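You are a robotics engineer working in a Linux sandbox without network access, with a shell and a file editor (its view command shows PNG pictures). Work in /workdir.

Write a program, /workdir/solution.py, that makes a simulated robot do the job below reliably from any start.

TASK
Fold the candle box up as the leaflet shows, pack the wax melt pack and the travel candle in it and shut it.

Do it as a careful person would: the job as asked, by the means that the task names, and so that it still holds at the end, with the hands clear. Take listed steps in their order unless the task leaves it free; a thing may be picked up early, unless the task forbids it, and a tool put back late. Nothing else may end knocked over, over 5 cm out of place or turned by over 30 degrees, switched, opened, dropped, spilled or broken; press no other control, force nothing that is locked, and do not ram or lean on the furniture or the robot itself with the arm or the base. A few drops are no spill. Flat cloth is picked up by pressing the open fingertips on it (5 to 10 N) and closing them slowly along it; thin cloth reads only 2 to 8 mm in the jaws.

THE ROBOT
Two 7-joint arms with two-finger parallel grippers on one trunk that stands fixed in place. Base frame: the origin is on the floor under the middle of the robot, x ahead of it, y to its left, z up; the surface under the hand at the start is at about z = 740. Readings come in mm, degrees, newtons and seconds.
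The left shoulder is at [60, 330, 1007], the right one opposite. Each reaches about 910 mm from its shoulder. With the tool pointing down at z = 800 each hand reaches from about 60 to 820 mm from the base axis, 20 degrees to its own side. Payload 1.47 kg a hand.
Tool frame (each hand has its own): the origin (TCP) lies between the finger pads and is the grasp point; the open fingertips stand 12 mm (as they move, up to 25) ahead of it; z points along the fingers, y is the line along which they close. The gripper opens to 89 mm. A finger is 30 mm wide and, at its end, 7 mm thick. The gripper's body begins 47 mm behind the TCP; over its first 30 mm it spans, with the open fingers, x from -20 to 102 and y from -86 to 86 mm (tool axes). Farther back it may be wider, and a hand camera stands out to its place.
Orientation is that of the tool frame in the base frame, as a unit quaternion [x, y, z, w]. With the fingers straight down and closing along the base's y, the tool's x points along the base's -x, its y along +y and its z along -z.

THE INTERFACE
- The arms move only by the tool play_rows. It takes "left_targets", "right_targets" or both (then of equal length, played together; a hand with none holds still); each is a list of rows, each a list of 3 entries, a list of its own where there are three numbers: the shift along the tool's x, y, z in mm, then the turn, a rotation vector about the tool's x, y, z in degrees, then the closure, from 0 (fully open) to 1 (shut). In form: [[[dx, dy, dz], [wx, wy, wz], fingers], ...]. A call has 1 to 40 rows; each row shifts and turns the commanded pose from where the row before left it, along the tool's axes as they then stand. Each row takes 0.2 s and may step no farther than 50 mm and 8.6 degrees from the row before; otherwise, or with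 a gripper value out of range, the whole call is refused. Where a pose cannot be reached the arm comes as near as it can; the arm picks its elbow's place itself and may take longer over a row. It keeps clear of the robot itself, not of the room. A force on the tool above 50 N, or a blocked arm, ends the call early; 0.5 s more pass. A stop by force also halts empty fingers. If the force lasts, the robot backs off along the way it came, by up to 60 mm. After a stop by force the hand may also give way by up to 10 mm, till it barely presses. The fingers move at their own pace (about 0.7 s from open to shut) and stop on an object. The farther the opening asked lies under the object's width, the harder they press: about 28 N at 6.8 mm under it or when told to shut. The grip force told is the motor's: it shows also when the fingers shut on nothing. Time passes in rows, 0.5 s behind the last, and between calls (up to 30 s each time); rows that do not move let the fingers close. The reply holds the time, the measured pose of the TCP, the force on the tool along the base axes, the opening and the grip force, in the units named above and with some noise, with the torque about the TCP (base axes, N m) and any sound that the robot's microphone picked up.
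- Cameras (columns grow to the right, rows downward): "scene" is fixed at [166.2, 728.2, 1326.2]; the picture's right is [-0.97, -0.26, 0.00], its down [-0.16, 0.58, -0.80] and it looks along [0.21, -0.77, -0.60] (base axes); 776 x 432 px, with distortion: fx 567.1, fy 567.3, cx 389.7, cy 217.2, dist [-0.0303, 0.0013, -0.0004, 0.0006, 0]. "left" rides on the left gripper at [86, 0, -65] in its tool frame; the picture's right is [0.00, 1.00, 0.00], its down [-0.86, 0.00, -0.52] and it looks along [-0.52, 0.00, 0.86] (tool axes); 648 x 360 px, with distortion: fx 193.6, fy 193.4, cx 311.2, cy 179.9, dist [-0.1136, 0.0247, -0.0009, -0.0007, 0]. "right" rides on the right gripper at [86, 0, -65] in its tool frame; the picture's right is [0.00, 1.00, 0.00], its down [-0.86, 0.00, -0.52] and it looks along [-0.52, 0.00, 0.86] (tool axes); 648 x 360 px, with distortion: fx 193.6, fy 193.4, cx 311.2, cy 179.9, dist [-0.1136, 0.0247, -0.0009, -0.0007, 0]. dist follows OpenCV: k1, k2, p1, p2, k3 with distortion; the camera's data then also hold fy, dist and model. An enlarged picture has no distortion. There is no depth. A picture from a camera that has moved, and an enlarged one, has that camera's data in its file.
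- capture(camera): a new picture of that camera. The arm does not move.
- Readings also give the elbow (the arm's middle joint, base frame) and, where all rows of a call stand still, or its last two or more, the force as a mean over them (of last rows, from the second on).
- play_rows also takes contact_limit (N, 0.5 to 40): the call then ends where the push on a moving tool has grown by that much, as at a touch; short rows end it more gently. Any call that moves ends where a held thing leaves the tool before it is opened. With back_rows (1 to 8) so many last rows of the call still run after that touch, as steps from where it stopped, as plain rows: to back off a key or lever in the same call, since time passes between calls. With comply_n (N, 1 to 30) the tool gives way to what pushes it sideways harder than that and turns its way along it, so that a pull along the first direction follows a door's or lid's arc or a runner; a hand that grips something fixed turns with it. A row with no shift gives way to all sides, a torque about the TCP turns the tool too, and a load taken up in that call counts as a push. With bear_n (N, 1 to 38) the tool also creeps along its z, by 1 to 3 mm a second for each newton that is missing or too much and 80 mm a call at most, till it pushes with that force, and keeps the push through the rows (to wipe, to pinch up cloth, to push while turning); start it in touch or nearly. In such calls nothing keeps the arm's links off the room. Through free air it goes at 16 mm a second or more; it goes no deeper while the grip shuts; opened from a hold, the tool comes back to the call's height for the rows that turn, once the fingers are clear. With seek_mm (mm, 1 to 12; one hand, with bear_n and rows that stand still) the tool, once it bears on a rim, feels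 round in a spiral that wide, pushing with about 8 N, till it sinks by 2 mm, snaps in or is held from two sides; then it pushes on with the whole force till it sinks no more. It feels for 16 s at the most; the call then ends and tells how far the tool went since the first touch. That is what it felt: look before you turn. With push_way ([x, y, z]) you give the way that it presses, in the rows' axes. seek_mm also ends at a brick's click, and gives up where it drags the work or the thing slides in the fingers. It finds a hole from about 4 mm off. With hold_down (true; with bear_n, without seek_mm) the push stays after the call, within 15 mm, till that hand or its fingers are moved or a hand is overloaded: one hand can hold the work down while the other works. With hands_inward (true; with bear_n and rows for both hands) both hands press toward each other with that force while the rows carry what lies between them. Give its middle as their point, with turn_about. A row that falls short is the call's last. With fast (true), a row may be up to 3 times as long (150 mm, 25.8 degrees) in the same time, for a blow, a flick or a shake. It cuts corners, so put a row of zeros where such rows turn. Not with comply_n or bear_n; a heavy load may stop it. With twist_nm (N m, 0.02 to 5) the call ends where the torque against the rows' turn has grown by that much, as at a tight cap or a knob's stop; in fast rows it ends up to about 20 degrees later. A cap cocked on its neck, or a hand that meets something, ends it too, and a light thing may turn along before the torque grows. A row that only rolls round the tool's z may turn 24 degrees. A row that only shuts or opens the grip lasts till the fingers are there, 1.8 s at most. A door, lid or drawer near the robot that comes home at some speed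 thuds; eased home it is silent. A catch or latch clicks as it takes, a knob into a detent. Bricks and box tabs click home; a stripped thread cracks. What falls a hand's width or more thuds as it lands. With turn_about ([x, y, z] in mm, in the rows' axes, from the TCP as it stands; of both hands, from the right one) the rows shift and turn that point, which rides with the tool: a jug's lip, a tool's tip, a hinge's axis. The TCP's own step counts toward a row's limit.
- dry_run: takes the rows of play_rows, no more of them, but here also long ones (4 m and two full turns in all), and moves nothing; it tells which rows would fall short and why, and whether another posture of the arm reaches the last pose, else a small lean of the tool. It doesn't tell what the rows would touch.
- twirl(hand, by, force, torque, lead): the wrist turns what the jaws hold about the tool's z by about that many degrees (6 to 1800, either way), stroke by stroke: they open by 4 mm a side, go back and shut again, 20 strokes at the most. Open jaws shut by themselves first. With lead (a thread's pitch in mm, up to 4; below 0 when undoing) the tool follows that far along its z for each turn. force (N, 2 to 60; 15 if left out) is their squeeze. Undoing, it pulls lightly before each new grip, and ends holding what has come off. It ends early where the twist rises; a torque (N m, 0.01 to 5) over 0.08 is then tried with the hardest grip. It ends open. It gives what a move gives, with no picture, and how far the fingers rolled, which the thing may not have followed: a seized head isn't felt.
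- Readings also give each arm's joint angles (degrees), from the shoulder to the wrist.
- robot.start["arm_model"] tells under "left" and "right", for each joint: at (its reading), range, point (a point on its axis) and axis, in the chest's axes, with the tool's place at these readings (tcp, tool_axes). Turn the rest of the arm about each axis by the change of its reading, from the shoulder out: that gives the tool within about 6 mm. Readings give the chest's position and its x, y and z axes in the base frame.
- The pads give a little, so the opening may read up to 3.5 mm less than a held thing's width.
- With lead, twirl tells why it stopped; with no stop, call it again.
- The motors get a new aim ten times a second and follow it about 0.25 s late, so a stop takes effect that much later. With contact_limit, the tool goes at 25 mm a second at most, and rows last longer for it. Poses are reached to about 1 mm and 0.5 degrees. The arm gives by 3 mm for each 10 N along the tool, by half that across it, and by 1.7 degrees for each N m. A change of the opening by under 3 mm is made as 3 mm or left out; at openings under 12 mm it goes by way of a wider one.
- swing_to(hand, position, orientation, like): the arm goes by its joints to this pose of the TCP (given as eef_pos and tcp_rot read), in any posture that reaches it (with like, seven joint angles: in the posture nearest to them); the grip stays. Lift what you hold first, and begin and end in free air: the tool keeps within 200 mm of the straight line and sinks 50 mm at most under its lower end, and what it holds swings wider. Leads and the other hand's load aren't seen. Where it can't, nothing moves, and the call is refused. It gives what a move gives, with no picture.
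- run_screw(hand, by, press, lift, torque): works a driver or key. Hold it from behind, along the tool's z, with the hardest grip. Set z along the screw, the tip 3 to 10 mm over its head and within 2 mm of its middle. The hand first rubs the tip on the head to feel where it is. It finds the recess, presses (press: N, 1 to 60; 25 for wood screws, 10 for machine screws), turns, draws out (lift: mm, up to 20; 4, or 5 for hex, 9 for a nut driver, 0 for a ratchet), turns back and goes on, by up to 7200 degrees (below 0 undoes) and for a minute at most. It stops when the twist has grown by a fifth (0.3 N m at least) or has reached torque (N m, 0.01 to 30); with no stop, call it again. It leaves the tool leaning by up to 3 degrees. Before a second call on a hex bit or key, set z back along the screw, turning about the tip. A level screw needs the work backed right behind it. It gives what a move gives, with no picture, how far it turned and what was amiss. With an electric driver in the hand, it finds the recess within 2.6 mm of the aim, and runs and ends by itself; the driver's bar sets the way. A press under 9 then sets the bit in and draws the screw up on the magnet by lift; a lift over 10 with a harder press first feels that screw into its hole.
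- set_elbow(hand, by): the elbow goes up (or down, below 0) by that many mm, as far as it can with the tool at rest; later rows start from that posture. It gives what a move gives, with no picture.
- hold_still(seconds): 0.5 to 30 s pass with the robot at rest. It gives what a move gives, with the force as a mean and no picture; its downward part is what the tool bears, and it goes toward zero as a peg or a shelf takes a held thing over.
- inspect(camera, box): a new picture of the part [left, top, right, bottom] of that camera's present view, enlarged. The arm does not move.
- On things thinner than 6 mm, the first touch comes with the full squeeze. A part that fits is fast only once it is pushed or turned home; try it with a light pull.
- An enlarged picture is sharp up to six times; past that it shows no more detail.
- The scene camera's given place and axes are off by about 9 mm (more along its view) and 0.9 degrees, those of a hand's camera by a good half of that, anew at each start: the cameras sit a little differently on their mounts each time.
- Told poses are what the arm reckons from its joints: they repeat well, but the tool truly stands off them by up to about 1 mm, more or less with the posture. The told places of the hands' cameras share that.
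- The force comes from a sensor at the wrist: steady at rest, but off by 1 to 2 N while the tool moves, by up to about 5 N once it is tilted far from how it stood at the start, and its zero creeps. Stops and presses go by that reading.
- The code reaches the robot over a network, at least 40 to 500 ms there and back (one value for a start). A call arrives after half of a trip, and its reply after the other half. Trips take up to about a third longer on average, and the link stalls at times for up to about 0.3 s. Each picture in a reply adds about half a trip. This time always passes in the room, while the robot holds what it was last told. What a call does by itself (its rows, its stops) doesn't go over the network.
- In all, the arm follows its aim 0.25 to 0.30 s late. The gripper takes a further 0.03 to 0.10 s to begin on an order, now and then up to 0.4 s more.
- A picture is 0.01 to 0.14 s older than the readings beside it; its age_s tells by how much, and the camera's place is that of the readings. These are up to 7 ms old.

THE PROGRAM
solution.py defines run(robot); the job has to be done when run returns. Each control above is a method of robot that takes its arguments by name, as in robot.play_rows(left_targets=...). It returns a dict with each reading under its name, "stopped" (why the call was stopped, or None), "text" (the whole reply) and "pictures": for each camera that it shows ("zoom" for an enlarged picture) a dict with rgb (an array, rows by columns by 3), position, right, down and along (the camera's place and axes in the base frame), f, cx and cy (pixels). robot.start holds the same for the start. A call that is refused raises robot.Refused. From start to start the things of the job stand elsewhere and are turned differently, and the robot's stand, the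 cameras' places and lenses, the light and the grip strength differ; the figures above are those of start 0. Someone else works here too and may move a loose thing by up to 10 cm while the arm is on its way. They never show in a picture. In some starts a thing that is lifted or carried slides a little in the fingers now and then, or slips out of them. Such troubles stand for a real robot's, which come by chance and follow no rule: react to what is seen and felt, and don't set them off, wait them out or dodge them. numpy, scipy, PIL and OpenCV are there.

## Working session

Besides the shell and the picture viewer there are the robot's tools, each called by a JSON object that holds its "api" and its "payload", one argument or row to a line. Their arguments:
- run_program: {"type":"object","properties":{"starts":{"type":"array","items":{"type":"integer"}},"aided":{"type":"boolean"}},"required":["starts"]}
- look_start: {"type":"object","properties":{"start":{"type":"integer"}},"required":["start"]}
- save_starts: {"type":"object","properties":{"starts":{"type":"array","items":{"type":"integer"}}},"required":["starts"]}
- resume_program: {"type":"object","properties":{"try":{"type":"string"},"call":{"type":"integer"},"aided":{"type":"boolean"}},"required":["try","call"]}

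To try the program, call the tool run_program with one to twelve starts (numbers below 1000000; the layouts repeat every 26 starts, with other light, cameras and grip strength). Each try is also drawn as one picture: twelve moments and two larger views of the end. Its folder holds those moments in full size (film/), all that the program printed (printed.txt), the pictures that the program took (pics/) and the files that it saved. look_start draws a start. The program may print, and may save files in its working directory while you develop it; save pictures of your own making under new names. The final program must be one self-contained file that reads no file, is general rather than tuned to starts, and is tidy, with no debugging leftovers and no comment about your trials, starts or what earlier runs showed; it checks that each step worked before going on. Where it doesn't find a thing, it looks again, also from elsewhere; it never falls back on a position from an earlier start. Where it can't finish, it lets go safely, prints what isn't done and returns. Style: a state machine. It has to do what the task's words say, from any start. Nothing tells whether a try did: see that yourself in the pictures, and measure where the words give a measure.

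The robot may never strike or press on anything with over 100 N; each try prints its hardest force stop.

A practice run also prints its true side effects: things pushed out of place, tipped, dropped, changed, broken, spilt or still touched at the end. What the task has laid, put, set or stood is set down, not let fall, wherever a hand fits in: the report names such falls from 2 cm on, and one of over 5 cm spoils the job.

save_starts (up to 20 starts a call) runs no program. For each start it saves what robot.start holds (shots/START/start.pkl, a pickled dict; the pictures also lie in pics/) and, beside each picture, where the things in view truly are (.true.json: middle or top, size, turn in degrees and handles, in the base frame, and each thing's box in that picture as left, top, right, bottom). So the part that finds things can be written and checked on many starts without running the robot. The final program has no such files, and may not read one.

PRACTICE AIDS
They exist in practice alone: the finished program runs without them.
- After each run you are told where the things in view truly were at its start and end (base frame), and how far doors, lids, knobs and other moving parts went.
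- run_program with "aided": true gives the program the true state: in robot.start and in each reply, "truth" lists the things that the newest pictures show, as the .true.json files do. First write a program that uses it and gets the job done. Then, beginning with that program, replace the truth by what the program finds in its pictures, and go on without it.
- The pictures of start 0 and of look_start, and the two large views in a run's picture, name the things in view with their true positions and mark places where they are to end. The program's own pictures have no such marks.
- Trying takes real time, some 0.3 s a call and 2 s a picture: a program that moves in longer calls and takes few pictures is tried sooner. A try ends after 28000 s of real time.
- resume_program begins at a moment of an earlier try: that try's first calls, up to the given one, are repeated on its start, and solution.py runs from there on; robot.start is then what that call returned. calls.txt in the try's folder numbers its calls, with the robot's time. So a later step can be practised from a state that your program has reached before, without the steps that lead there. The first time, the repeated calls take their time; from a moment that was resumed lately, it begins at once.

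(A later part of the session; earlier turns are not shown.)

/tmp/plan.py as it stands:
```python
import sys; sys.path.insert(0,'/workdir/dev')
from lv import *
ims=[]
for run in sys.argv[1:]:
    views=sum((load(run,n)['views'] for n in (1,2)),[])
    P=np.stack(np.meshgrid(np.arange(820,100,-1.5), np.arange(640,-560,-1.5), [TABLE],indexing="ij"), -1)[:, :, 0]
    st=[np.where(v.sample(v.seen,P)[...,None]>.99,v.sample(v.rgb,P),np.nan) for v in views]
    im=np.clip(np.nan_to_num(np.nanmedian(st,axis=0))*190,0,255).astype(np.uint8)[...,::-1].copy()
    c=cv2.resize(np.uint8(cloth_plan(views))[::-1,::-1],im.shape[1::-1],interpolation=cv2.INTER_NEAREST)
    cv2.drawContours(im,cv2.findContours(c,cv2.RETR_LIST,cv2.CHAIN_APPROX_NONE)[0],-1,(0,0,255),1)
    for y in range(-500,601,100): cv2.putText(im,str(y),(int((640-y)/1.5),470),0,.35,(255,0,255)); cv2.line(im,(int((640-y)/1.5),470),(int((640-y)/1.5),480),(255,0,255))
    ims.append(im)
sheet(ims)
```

```bash
cd /workdir; python dev/plan.py 070_start54:2:left 070_start56:2:left 070_start77:2:left; for s in 54 56 82 77; do echo "=== $s"; sed -n '/START/,$p' runs/070_start$s/log.txt | cut -c1-170 | head -48; done; ls runs/070_start56 runs/070_start82
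```

```text
=== 54
START 54 variant 0
#9 t24 K box[1 -2 1 0 0] 
#10 t28 F box[1 -2 1 0 0] 
#11 t30 K box[1 -2 1 0 0] 
snag -34.353222320549946 217.410967491893
 c [-13 234 1] [-35 200 1] K [-35 219 121] F [-36 110 111]
#12 t31 K box[1 -2 1 0 0] 
#13 t34 K K[1 -0.2 -3 ]@[-35 218 13] -shirt[390 334 763] box[1 -2 2 0 1] stopped in row 10 (left hand): the force on the tool changed by as much as was asked; the command
#14 t37 K K[1.2 -0.4 -10.7]@[-36 216 12] w9.2 -shirt[386 331 763] tee[6 10 12 0] box[4 -4 3 3 1] 
#15 t40 KF w8.8 tee[8 16 11 0] box[4 -10 2 2 1] 
 c lifted [-38 233 6] [-36 201 1] K [-45 218 25] F [-44 161 15]
#16 t41 F F[-0.6 0.4 -1.6]@[-36 178 10] w8.8 LID=2 box[3 -8 1 2 0] 
#17 t43 K F[-0.8 0.9 -3.2]@[-36 177 11] K[0.3 -1.3 1.9]@[-34 210 39] w8.8 LID=3 FL=2 -shirt[387 328 768] box[3 -8 0 2 0] 
 c 41 [-41 229 8] [-37 201 1] K [-44 217 39] F [-45 184 11]
#18 t44 K F[-1.6 2.2 -8.7]@[-37 177 14] K[0.6 -1.5 5.6]@[-33 210 52] w8.8 LID=7 FL=8 -shirt[388 328 772] tee[12 25 9 0] box[3 -8 1 2 0] 
 c 55 [-42 229 16] [-37 201 5] K [-44 217 52] F [-46 184 14]
#19 t45 K F[-1.9 3.1 -11.3]@[-38 178 16] K[0.6 -1.8 7.7]@[-33 210 59] w8.4 LID=8 FL=10 box[3 -7 1 2 0] 
 c 63 [-43 229 20] [-37 201 8] K [-44 216 59] F [-47 183 16]
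#20 t46 K F[-2.5 3.5 -14.3]@[-38 178 19] K[1.4 -1.5 9.6]@[-33 210 67] w8.4 LID=10 FL=14 -shirt[387 327 777] tee[19 32 12 0] box[3 -6 1 2 0] 
 c 71 [-42 228 25] [-38 201 11] K [-43 215 67] F [-47 183 19]
#21 t48 K F[-0 0.9 -10.7]@[-38 178 17] K[1.1 -1.9 6.7]@[-35 210 79] w8.4 FL=40 tee[26 44 10 0] box[3 -6 1 2 0] 
 c 79 [-44 239 40] [-39 202 9] K [-45 215 79] F [-47 183 17]
#22 t49 K F[-1.5 2.2 -12.3]@[-38 178 18] K[1.2 -1 8.7]@[-33 211 85] w8.4 FL=43 -shirt[387 326 782] tee[27 55 9 0] box[2 -7 1 2 0] 
 c 87 [-49 237 49] [-38 204 8] K [-42 216 85] F [-46 183 18]
#23 t50 K F[-2 2 -14.1]@[-39 179 20] K[0.8 -0.9 10.7]@[-34 210 93] w8.4 FL=49 tee[32 60 11 0] box[2 -6 1 2 0] 
 c 95 [-47 237 56] [-39 206 11] K [-42 214 93] F [-46 183 20]
#24 t51 K F[-1.2 -0.8 -11.4]@[-37 181 18] K[1.5 1.1 9.7]@[-34 210 101] w8.4 FL=22 -shirt[386 324 787] tee[41 68 11 0] box[2 -4 0 2 0] 
 c 103 [-45 232 65] [-37 207 8] K [-43 213 101] F [-45 184 18]
#25 t52 K F[-1.7 -1.2 -14 ]@[-37 182 20] K[1.1 1.6 12.2]@[-34 210 108] w8.4 tee[49 74 15 0] box[2 -2 0 2 0] 
 c 111 [-44 230 72] [-37 207 12] K [-43 211 108] F [-45 183 20]
#26 t53 K F[-2.5 -1 -17.3]@[-37 182 22] K[1.3 2 15.1]@[-33 209 115] w8.0 LID=13 -shirt[385 322 793] tee[62 82 18 0] box[1 -1 0 2 0] 
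 c 119 [-42 229 80] [-37 208 15] K [-42 209 115] F [-45 182 22]
#27 t55 K F[-2.7 -1.1 -20 ]@[-38 184 25] K[2.2 2.7 17 ]@[-33 209 122] w8.0 LID=15 tee[77 87 22 0] box[0 0 0 2 0] 
 c 127 [-40 227 86] [-36 209 19] K [-40 208 122] F [-44 182 25]
#28 t56 K F[-2.3 -1.9 -21.8]@[-38 185 27] K[2 2.3 18 ]@[-32 210 131] w8.0 LID=17 -shirt[384 321 799] tee[84 95 25 0] box[-1 2 0 3 0] 
 c 135 [-43 227 94] [-39 207 22] K [-42 206 131] F [-46 180 27]
#29 t57 K F[-3.9 -0.8 -25.4]@[-38 185 30] K[2.1 2.4 21.3]@[-31 210 139] w8.0 LID=18 -shirt[384 321 803] tee[83 103 29 0] box[-2 3 0 3 0] 
 c 143 [-41 225 102] [-38 207 26] K [-40 206 139] F [-45 180 30]
#30 t58 K F[-3.4 -1 -25.3]@[-38 185 30] K[1.9 2.5 20.4]@[-31 209 143] w7.6 box[-2 3 0 3 0] 
 c 148 [-40 225 107] [-38 207 26] K [-40 205 143] F [-46 180 30]
#31 t60 K F[3.8 -1.5 -12 ]@[-41 176 29] w6.7 LID=-27 RW=2 BW=77 RBE=58 FL=14 LBE=62 FW=-18 -shirt[387 316 801] tee[115 127 46 0] box[-35 45 52 13 55] stopped in row 1 (ri
#32 t61 L1042 K F[-1.2 0.5 -3.1]@[-31 171 7] LID=0 BW=45 RBE=44 LBE=49 FW=-14 -shirt[381 312 767] tee[121 28 50 0] box[-32 32 46 13 45] 
#33 t63 L1043 K F[-2 0.8 -3.5]@[-32 172 7] box[-32 32 46 13 45] 
#34 t64 L1044 K F[-2.1 0.7 -3.5]@[-32 172 7] box[-32 32 46 13 45] 
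#35 t66 L1042 F F[-2 0.7 -3.5]@[-32 172 7] box[-32 32 46 13 45] 
#36 t68 L1043 F BW=42 LID=-17 tee[127 32 44 0] box[-33 16 30 13 28] 
#37 t70 L1044 F box[-33 16 30 13 28] 
end real1350 19:42:43 edge 252.0 (np.float64(-316.0), np.float64(240.0)) {'LID': -17, 'FL': 14, 'RW': 2, 'BW': 42, 'RBE': 44, 'LBE': 49, 'FW': -14}
=== 56
START 56 variant 0
#9 t23 K 
#10 t27 F 
snag 35.12562590639974 231.74151413965095
 c [89 243 2] [59 217 1] K [35 232 120] F [34 108 109]
#11 t28 K 
#12 t31 K K[-0.3 -0.5 -1.9]@[35 232 11] -shirt[439 433 764] stopped in row 10 (left hand): the force on the tool changed by as much as was asked; the commanded pose now l
#13 t35 K K[-2.5 -1.1 -6.8]@[35 232 10] w8.1 -shirt[444 432 764] tee[4 21 18 0] box[-1 -4 1 -4 0] 
#14 t38 KF w7.6 rq[39 49 19 92 29 15 24] -shirt[445 422 767] tee[5 28 27 0] box[-1 -26 2 -5 1] 
 c lifted [89 244 2] [62 216 2] K [56 232 24] F [51 175 13]
#15 t39 F F[-0.7 0.6 -2.8]@[35 177 9] K[-0.2 -1.7 2.1]@[35 210 23] w7.6 LID=3 FL=4 candle[627 174 754] box[0 -20 1 -5 0] 
#16 t40 K F[-0.1 -0.1 -1.9]@[35 177 9] K[-0.2 -0.8 1.9]@[36 210 32] w7.6 FL=2 box[-1 -20 0 -5 0] 
 c 33 [88 239 2] [59 214 1] K [56 225 32] F [53 193 9]
#17 t41 K F[-1.1 0.3 -5.4]@[35 178 11] K[-0.3 -0.6 4.9]@[36 209 45] w7.6 FL=4 -shirt[445 421 771] tee[5 33 24 0] box[-1 -20 1 -5 0] 
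 c 47 [82 240 2] [61 215 1] K [56 225 45] F [53 194 11]
#18 t42 K F[-0.7 0.3 -7.6]@[35 179 14] K[-0.5 -0.5 6.5]@[36 209 52] w7.6 LID=6 FL=5 tee[5 39 23 0] box[-1 -18 1 -5 0] 
 c 55 [74 240 3] [61 215 4] K [56 223 52] F [52 193 14]
#19 t44 K F[-0 -0.5 -6.6]@[34 179 13] K[-0.9 0.3 5.8]@[36 209 60] w7.6 FL=2 -shirt[445 420 775] tee[5 45 19 0] box[-1 -18 0 -5 0] 
 c 63 [68 241 6] [64 218 4] K [56 223 60] F [52 193 13]
#20 t45 K F[-0.5 -0.1 -9.8]@[34 180 16] K[-0.9 0.1 8.1]@[36 209 67] w7.6 LID=7 box[-1 -17 1 -5 0] 
 c 71 [68 240 12] [63 218 9] K [56 222 67] F [51 193 16]
#21 t46 K F[-0.3 -1.2 -4.3]@[34 179 13] K[-1.1 0.1 4.6]@[35 210 77] w5.5 LID=5 tee[5 38 20 0] box[-1 -18 1 -5 0] 
 c 79 [74 244 2] [63 217 3] K [55 224 77] F [52 193 13]
#22 t47 K F[-0.8 -0.3 -6 ]@[35 179 12] K[-0.6 -0.2 5.4]@[37 210 84] w3.9 box[-1 -18 0 -5 0] 
 c 87 [76 244 1] [61 218 3] K [57 223 84] F [52 193 12]
#23 t48 K F[-1.3 -1 -10.1]@[34 181 17] K[-0.2 0.4 8.7]@[36 209 91] w3.9 LID=8 box[-1 -16 0 -5 0] 
 c 95 [76 241 1] [68 216 9] K [56 221 91] F [52 193 17]
#24 t49 K F[-1.4 -0.4 -13.9]@[34 182 20] K[-0.2 0.9 11.9]@[37 210 99] w3.9 LID=10 box[-2 -15 1 -5 0] 
 c 103 [77 239 1] [69 215 14] K [58 220 99] F [52 193 20]
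#25 t50 K F[-1.7 -0.6 -18.3]@[33 183 25] K[-0.2 0.7 15.5]@[37 210 108] w3.9 LID=14 box[-2 -11 0 -5 0] 
 c 111 [77 236 1] [70 212 21] K [58 217 108] F [52 191 25]
#26 t51 K F[-1.6 -0.2 -21.6]@[33 185 29] K[0.2 0.8 18.2]@[38 209 116] w3.9 LID=17 -shirt[440 417 780] tee[5 36 28 0] box[-3 -8 0 -5 0] 
 c 119 [78 233 1] [71 210 26] K [60 213 116] F [52 189 29]
#27 t52 K F[-2.1 -0.2 -25.4]@[32 186 33] K[0.3 1.1 21.7]@[38 209 122] w3.9 LID=19 box[-3 -6 0 -5 0] 
 c 127 [78 231 1] [70 208 31] K [60 211 122] F [52 188 33]
#28 t54 K F[-2.1 -0.1 -26 ]@[32 186 34] K[-0.1 1.2 22.1]@[38 209 127] w3.9 tee[5 36 36 0] box[-4 -6 0 -5 0] 
 c 132 [79 231 1] [65 213 33] K [61 211 127] F [52 189 34]
#29 t55 K F[-2 -0.9 -26.9]@[32 187 35] K[0.1 0.3 22.9]@[38 209 133] w3.9 LID=12 FL=9 BW=6 tee[5 36 53 0] box[-4 -6 0 -5 0] 
 c 137 [79 231 1] [61 208 49] K [61 211 133] F [52 190 35]
#30 t56 K w3.9 LID=3 FL=-1 BW=-2 -shirt[440 414 786] tee[5 36 97 0] box[-3 -9 2 -5 0] 
 c 142 [78 234 2] [39 199 85] K [57 217 147] F [56 183 7]
#31 t57 K w3.9 box[-3 -9 1 -5 0] 
 c 156 [78 234 2] [43 196 92] K [58 216 155] F [55 183 8]
MOST 22.9
#34 t61 KF w3.9 -shirt[447 417 762] tee[5 34 62 0] box[-3 -9 4 -5 1] 
 c down [80 235 1] [20 213 11] K [60 237 18] F [49 124 60]
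end real1325 19:42:19 edge 300.0 (np.float64(-216.0), np.float64(336.0)) {'LID': 3, 'FL': -1, 'BW': -2}
=== 82
START 82 variant 1
#9 t21 K 
#10 t24 F F[-0.5 -1.2 -1.5]@[34 106 110] 
snag 38.6896584520018 232.33412481325874
 c [89 243 2] [59 217 1] K [41 233 120] F [36 107 110]
#11 t26 K F[-0.6 -1.6 -1.5]@[35 105 110] 
#12 t29 K F[-0.8 -1.5 -1.5]@[35 105 110] K[-0.4 -0.1 -2.9]@[37 233 13] -shirt[439 433 764] stopped in row 10 (left hand): the force on the tool changed by as much as was 
#13 t32 K F[-0.5 -1.5 -1.6]@[35 105 110] K[-1.5 0.2 -6.1]@[40 232 10] w7.2 tee[1 12 13 0] box[-2 -2 1 -3 0] 
#14 t35 KF F[-0.5 -1.4 -1.7]@[34 150 14] w6.8 rq[38 49 20 92 27 14 24] LID=2 -shirt[444 420 767] candle[629 173 754] tee[4 26 27 0] box[-4 -26 1 -3 1] 
 c lifted [87 242 2] [59 215 2] K [53 229 25] F [48 173 14]
#15 t36 F F[-0.2 -0.6 -2.5]@[34 174 10] w6.8 FL=3 box[-4 -24 1 -3 0] 
#16 t37 K F[-1.6 0.1 -7.2]@[34 175 13] K[0.7 -0.7 4.6]@[36 207 38] w6.8 LID=5 FL=10 box[-5 -22 1 -3 0] 
 c 41 [82 241 2] [61 215 2] K [55 226 38] F [51 195 13]
#17 t38 K F[-1.3 0.1 -9.5]@[34 176 16] K[0.6 -1.5 6 ]@[37 207 45] w6.8 LID=7 FL=14 -shirt[443 420 772] tee[4 34 23 0] box[-5 -21 1 -3 0] 
 c 49 [76 241 2] [61 216 5] K [55 225 45] F [50 195 16]
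#18 t39 K F[-1.1 -0.6 -9.1]@[33 177 15] K[0.4 -0.3 6.3]@[36 206 53] w6.8 FL=9 tee[4 42 22 0] box[-5 -20 1 -3 0] 
 c 57 [67 241 5] [61 216 5] K [54 224 53] F [50 195 15]
#19 t40 K F[-0.6 -1.1 -11.4]@[33 177 17] K[0.3 -0.6 8 ]@[36 207 63] w6.8 FL=11 -shirt[444 419 777] box[-6 -20 1 -3 0] 
 c 65 [69 240 14] [65 216 8] K [55 224 63] F [50 195 17]
#20 t41 K F[-1 -0.8 -13.5]@[33 178 20] K[-0.2 -0.1 9 ]@[36 206 70] w6.8 LID=10 box[-6 -18 0 -3 0] 
 c 73 [69 238 22] [64 215 11] K [55 222 70] F [50 194 20]
#21 t42 K F[-1.3 -1.4 -15.5]@[32 179 22] K[0.3 1 11.1]@[37 207 78] w6.8 LID=12 FL=14 -shirt[444 417 782] tee[4 48 22 0] box[-6 -17 0 -3 0] 
 c 81 [70 238 29] [64 216 15] K [56 221 78] F [50 194 22]
#22 t43 K F[-1.8 -1.2 -18.9]@[32 180 26] K[0.8 1.3 14 ]@[36 207 87] w6.8 LID=14 FL=16 tee[4 55 25 0] box[-7 -15 1 -3 0] 
 c 89 [70 234 38] [65 216 20] K [56 219 87] F [50 193 26]
#23 t44 K F[-2.2 -1.3 -21.9]@[32 181 29] K[1 1.2 16.5]@[37 207 94] w6.8 LID=16 -shirt[444 415 788] box[-8 -12 0 -3 0] 
 c 97 [72 231 45] [66 215 25] K [57 216 94] F [51 191 29]
#24 t45 K F[-1.1 -3.2 -13.1]@[33 179 22] K[0.5 0.6 8.8]@[34 207 106] w4.4 LID=11 FL=12 -shirt[444 416 783] tee[4 47 20 0] box[-7 -16 1 -3 0] 
 c 105 [73 237 29] [65 215 12] K [54 221 106] F [51 193 22]
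#25 t46 K F[-1.3 -1 -15.1]@[33 179 22] K[0.4 1.3 11.1]@[36 208 111] w4.0 box[-7 -16 1 -3 0] 
 c 113 [74 230 18] [65 215 13] K [56 221 111] F [51 193 22]
#26 t47 K F[-1.1 -1.6 -15.6]@[33 179 23] K[0.3 1.1 11.9]@[36 207 120] w4.0 box[-7 -15 1 -3 0] 
 c 121 [73 228 19] [65 214 14] K [56 220 120] F [51 192 23]
#27 t48 K F[0.5 -2 -6.9]@[34 173 8] w3.2 LID=-2 FL=4 LBE=33 BW=25 RBE=22 -shirt[442 414 767] candle[670 179 754] tee[3 26 15 0] box[-58 6 24 14 22] stopped in row 1 (righ
#28 t49 L1042 K F[0.3 -1.9 -7.1]@[34 174 9] box[-58 6 24 14 22] 
#29 t51 L1043 K F[0.1 -1.6 -7 ]@[34 174 9] box[-58 6 24 14 22] 
#30 t52 L1044 K F[0.2 -2 -7 ]@[34 174 9] box[-58 6 24 14 22] 
#31 t53 L1042 F F[0.2 -2 -7 ]@[35 174 9] box[-58 6 24 14 22] 
#32 t55 L1043 F F[-0.1 -1.6 -1.8]@[35 146 42] LID=-10 tee[3 26 23 0] box[-58 -4 16 15 14] 
#33 t56 L1044 F F[-0.3 -1.7 -1.8]@[35 147 157] box[-58 -4 16 15 14] 
end real1188 19:40:03 edge 300.0 (np.float64(-212.0), np.float64(336.0)) {'LID': -10, 'FL': 4, 'LBE': 33, 'BW': 25, 'RBE': 22}
=== 77
START 77 variant 0
#9 t22 K 
#10 t26 F 
#11 t28 K 
snag -63.357428406459476 209.2580394160543
 c [-50 222 2] [-69 188 1] K [-63 211 121] F [-50 109 110]
#12 t30 K 
#13 t32 K K[-0.1 0.2 -3.6]@[-65 210 15] lq[72 -16 -71 166 17 12 93] -shirt[390 334 762] stopped in row 10 (left hand): the force on the tool changed by as much as was ask
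#14 t35 K K[-0.6 -1 -10.7]@[-64 209 13] w8.4 lq[69 -16 -69 166 17 14 93] box[7 -1 2 -2 1] 
#15 t38 KF w8.1 -shirt[378 328 765] tee[16 13 15 4] box[13 -3 3 0 1] 
 c lifted [-53 221 9] [-67 186 3] K [-61 212 27] F [-64 155 14]
#16 t38 F F[-0.9 0.3 -1.4]@[-51 177 10] w8.1 LID=2 box[11 -3 0 0 0] 
#17 t40 K F[-1 0.9 -5.3]@[-52 177 13] K[1.2 -1.2 3.9]@[-48 209 41] w8.1 LID=7 box[11 -3 1 0 0] 
 c 43 [-53 221 12] [-67 186 3] K [-58 212 41] F [-63 180 13]
#18 t41 K F[-1.4 1.7 -8.2]@[-52 177 15] K[1.1 -0.7 6.1]@[-48 209 48] w7.5 LID=8 FL=2 -shirt[378 328 770] box[11 -2 1 0 0] 
 c 51 [-53 220 16] [-68 185 6] K [-58 211 48] F [-63 179 15]
#19 t42 K F[-1.7 2.1 -11.6]@[-53 178 18] K[1 -1.3 8.2]@[-48 209 57] w7.5 LID=11 tee[22 18 14 4] box[9 -1 1 0 0] 
 c 59 [-53 220 19] [-67 185 9] K [-57 210 57] F [-62 179 18]
#20 t42 K F[-1.3 2.5 -13.8]@[-55 178 20] K[0.6 -1.6 9.7]@[-48 208 65] w7.2 LID=12 FL=7 -shirt[378 327 774] tee[28 21 14 4] box[10 0 1 -1 0] 
 c 67 [-52 220 23] [-65 185 10] K [-54 209 65] F [-61 179 20]
#21 t43 K F[-1.5 3.2 -16.4]@[-56 178 22] K[1.1 -1.2 11.7]@[-48 209 72] w7.2 LID=14 box[10 0 1 -1 0] 
 c 75 [-52 220 26] [-67 186 12] K [-54 210 72] F [-62 179 22]
#22 t44 K F[-2.2 3.3 -20.1]@[-56 178 24] K[1.5 -1.3 13.9]@[-48 209 79] w6.9 LID=16 FL=9 -shirt[377 327 778] tee[41 28 17 4] box[9 2 1 -1 0] 
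 c 83 [-53 218 30] [-66 185 15] K [-54 208 79] F [-62 177 24]
#23 t45 K F[-2.4 3 -20 ]@[-56 178 25] K[0.9 -1.7 13.2]@[-48 210 88] w6.3 FL=15 tee[53 28 16 4] box[9 2 1 -1 1] 
 c 91 [-54 218 30] [-68 185 15] K [-53 208 88] F [-62 178 25]
#24 t46 K F[-0.6 -0.3 -1.9]@[-52 177 11] K[0.8 0.6 1.7]@[-50 209 100] w6.0 LID=4 FL=4 tee[72 17 16 4] box[11 4 1 2 0] 
 c 99 [-54 221 7] [-72 187 2] K [-68 203 100] F [-69 171 11]
#25 t47 K F[-0.8 -1.4 -4.1]@[-51 178 12] K[0.7 1.1 4.2]@[-49 209 112] w6.0 LID=5 -shirt[374 324 783] box[11 5 1 2 0] 
 c 113 [-52 221 10] [-70 186 4] K [-66 202 112] F [-68 171 12]
#26 t48 K F[-0.8 -1.3 -6.2]@[-51 179 14] K[0.9 1.4 5.6]@[-49 209 120] w6.0 RW=2 tee[67 21 18 4] box[11 5 0 2 0] 
 c 121 [-52 222 13] [-71 187 5] K [-67 202 120] F [-68 172 14]
#27 t50 K w5.1 RW=0 LID=3 -shirt[376 320 782] tee[120 16 18 4] box[11 5 1 2 0] 
 c 129 [-55 221 6] [-71 189 1] K [-66 202 129] F [-67 170 10]
#28 t51 K F[0.2 -0 -3.3]@[-51 177 11] K[0.1 -0.3 1.9]@[-49 209 141] w5.1 LID=5 tee[125 17 18 4] box[11 5 1 1 0] 
 c 143 [-51 222 9] [-67 190 2] K [-63 203 141] F [-65 171 11]
#29 t52 K F[0.1 0.8 -6.4]@[-53 177 14] K[-0.1 -0.4 4.1]@[-49 209 154] w5.1 LID=8 -shirt[377 318 790] tee[131 19 18 4] box[11 6 1 1 0] 
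 c 157 [-54 221 15] [-69 189 6] K [-63 202 154] F [-67 170 14]
MOST 13.9
#32 t55 KF K[0.3 0.7 -2.5]@[-62 209 22] w5.1 LID=1 -shirt[376 321 762] tee[113 10 11 4] box[13 -3 2 0 1] 
 c down [-53 222 1] [-71 190 1] K [-75 212 22] F [-64 120 60]
end real1106 19:39:11 edge 248.0 (np.float64(-320.0), np.float64(236.0)) {'LID': 1, 'FL': 4, 'RW': 0}
runs/070_start56:
calls.txt
film
film.png
log.txt
look_001.pkl
look_002.pkl
pics
printed.txt
solution.py
state_000.pkl
x_up_left.png
x_up_right.png

runs/070_start82:
calls.txt
film
film.png
log.txt
look_001.pkl
look_002.pkl
pics
printed.txt
solution.py
state_000.pkl
```

View /tmp/sheet.png

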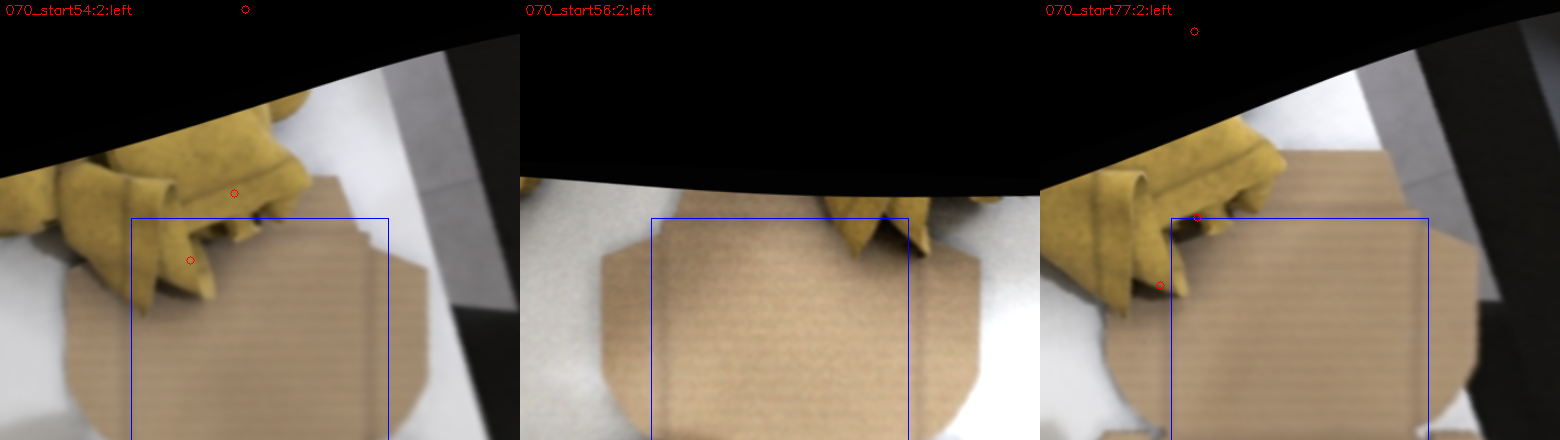

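```bash
cd /workdir; ls dev/exp*; for s in 56 82 54 77; do echo "=== 071 $s"; sed -n '/== free_blank/,$p' runs/071_start$s/log.txt | cut -c1-190 | head -34; done
```

```text
dev/exp_at.py
dev/exp_draw.py
dev/exp_fan.py
dev/exp_lift.py
dev/exp_peel.py
dev/exp_peel2.py
dev/exp_side.py
=== 071 56
=== 071 82
=== 071 54
=== 071 77
```

```bash
cd /workdir; for d in runs/068_start*; do grep -q "layout 4" $d/log.txt && { echo "=== $d"; sed -n '/== free_blank/,$p' $d/log.txt | cut -c1-170 | head -42; break; }; done; diff <(sed -n '/def free_blank/,/def check_snag/p' runs/071_start56/solution.py) /dev/null | cut -c3- | head -70
```

```text
=== runs/068_start30
== free_blank #48 t93 real376 [460 358 740]
#49 t101 L1200 K 
#50 t111 L1200 F 
 loc9 0.83 [-0.5 -1 -0.5] 
#53 t113 L1203 K 
#54 t116 L1204 K K[-0.4 -0.3 -3 ]@[39 237 10] -shirt[438 433 763] tee[1 7 3 0] stopped in row 10 (left hand): the force on the tool changed by as much as was asked; the c
#55 t119 L1206 K K[-2.2 -0.2 -9.4]@[40 238 9] w8.0 -shirt[443 433 763] tee[2 29 13 0] box[-1 -1 1 -2 0] 
#56 t121 L1207 K w6.3 box[-1 -1 1 -2 1] 
 loc10 0.77 [0.3 -1.6 -0.4] 
#59 t124 L1211 F w6.3 box[-1 2 1 1 1] 
#60 t125 L1212 F w2.8 w6.3 LS=81 candle[632 176 754] 
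#61 t130 L1214 F F[0.9 -5.4 0.1]@[90 -62 23] w3.1 K[-1.1 5 -0.2]@[57 229 17] w5.9 LS=79 BW=-0 LID=-0 -shirt[441 420 764] tee[2 22 70 0] box[19 -70 6 0 3] stopped in row 1
#62 t132 L1220 F w3.1 w3.8 candle[649 184 754] tee[2 22 60 0] box[-52 35 4 1 2] 
#63 t134 L1221 F w3.8 LS=72 tee[2 22 54 0] box[-2 4 2 3 1] 
#64 t136 L1222 F F[-0.3 -0.3 -3 ]@[-54 161 7] w3.8 RW=2 box[-2 4 2 3 1] 
#65 t138 L1223 Fbear F[-1.8 1.1 -8.2]@[-54 161 6] w3.8 box[-2 4 2 3 1] 
#66 t141 L1223 Fbear F[-5.1 6.1 -21.9]@[-56 163 6] w3.8 box[-3 5 2 3 1] 
#67 t144 L1225 K F[-7.5 -6 -20.1]@[-50 172 6] K[5.4 3.5 1.3]@[117 294 19] w4.5 -shirt[426 441 763] tee[25 9 42 11] box[10 18 3 1 2] stopped in row 11 (left hand): the for
#68 t145 L1226 K F[-7 -5.1 -21.2]@[-51 172 6] w3.8 -shirt[431 435 763] box[9 17 2 1 1] 
#69 t147 L1227 F w3.8 tee[24 9 47 11] box[9 9 1 0 1] 
 loc13 0.50
FAILED the box was not to be made out
#76 t151 L1042 K box[9 9 1 0 1] 
#77 t153 L1043 K box[9 10 1 0 1] 
#78 t154 L1044 K box[9 10 1 0 1] 
#79 t156 L1042 F box[9 10 1 0 1] 
#80 t157 L1043 F box[9 10 1 0 1] 
#81 t159 L1044 F box[9 10 1 0 1] 
Traceback (most recent call last):
 File "solution.py", line 1942, in run
 try: s.run(state)
 ~~~~~^^^^^^^
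 File "solution.py", line 1079, in run
 Rehearsal(self).plan(state)
 ~~~~~~~~~~~~~~~~~~~~^^^^^^^
 File "solution.py", line 1763, in plan
 getattr(self, state)()
 ~~~~~~~~~~~~~~~~~~~~^^
 File "solution.py", line 1240, in check_snag
 self.snag = find_snag(views, self.box)
 ~~~~~~~~~^^^^^^^^^^^^^^^^^
 File "solution.py", line 873, in find_snag
51d0
    def free_blank(self):
        """Pinches the cloth in which the blank's end is caught, and draws the blank out of it.

        A fold of the blank may hold the cloth back; the cloth is then led off it sideways.
        """
        left, right = self.hands
        end = self.end_of(left)
        wall, caught = partial(self.near_wall, -end), self.to_box(self.snag)

        def over_cloth(height, width):
            return self.way(caught + height * UP, tool(90 * end, 12, 90 * end), width)

        def slide_blank(shift, **options):
            before = right.position
            reply = self.move(right, right.shifted(shift), **options)
            self.box["x"], self.box["y"] = (self.to_base((0, 0, 0)) + right.position - before)[:2]
            return reply["stopped"]
        self.approach({left: over_cloth(120, 60), right: wall(100, 30)})
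        self.locate()
        caught = self.to_box(self.snag)
        self.move(left, over_cloth(45, 60))
        self.move(left, over_cloth(5, 60), contact_limit=6, step=4)
        height = self.tip(left)[2]
        self.move(left, *(over_cloth(height - sink, width) for sink, width in enumerate(np.linspace(48, 0, 4))))
        self.move(left, over_cloth(height + 10, 0), step=2)
        self.require(left.width > 1, "the cloth is not in the fingers")
        for behind in (75, 35, 110, None):
            self.locate()
            self.move(right, *(wall(z, 30) for z in (100, 70, 45, 30, 14)))
            self.pinch(right, right.aim)
            line = self.along(*unit(caught - (FLOOR_X, 0, 0)))
            held = slide_blank(self.snag - 115 * line - self.to_base(caught), contact_limit=11, step=5)
            self.check_pinch(right)
            if not held or behind is None:
                break
            spot = vec(-54 * np.sign(caught[0]), caught[1] - end * behind, 0)
            sideways, slack = self.along(*unit(caught - spot)), self.snag - self.to_base(caught)
            slide_blank(slack - 0.8 * np.linalg.norm(slack) * sideways, step=10)
            self.move(right, *[wall(14, 30)] * 2, wall(100, 30))
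            self.move(right, *(self.way(spot + z * UP, tool(-90 * end, 15, -90 * end), 0) for z in (100, 40, 14, 9)))
            self.bear(right, 22, -UP, stay=True)
            pinching = left.aim
            self.move(left, left.shifted(80 * sideways), contact_limit=15, step=5)
            self.move(left, pinching, step=15)
            self.rise(100, right)
        self.play({left: [left.shifted(width=50)] * 2, right: [right.shifted(width=30)] * 2})
        self.rise(130, left, right)
        self.require(not held, "the cloth did not come off the blank")
        return "crease_far_side"

    def check_snag(self):
```

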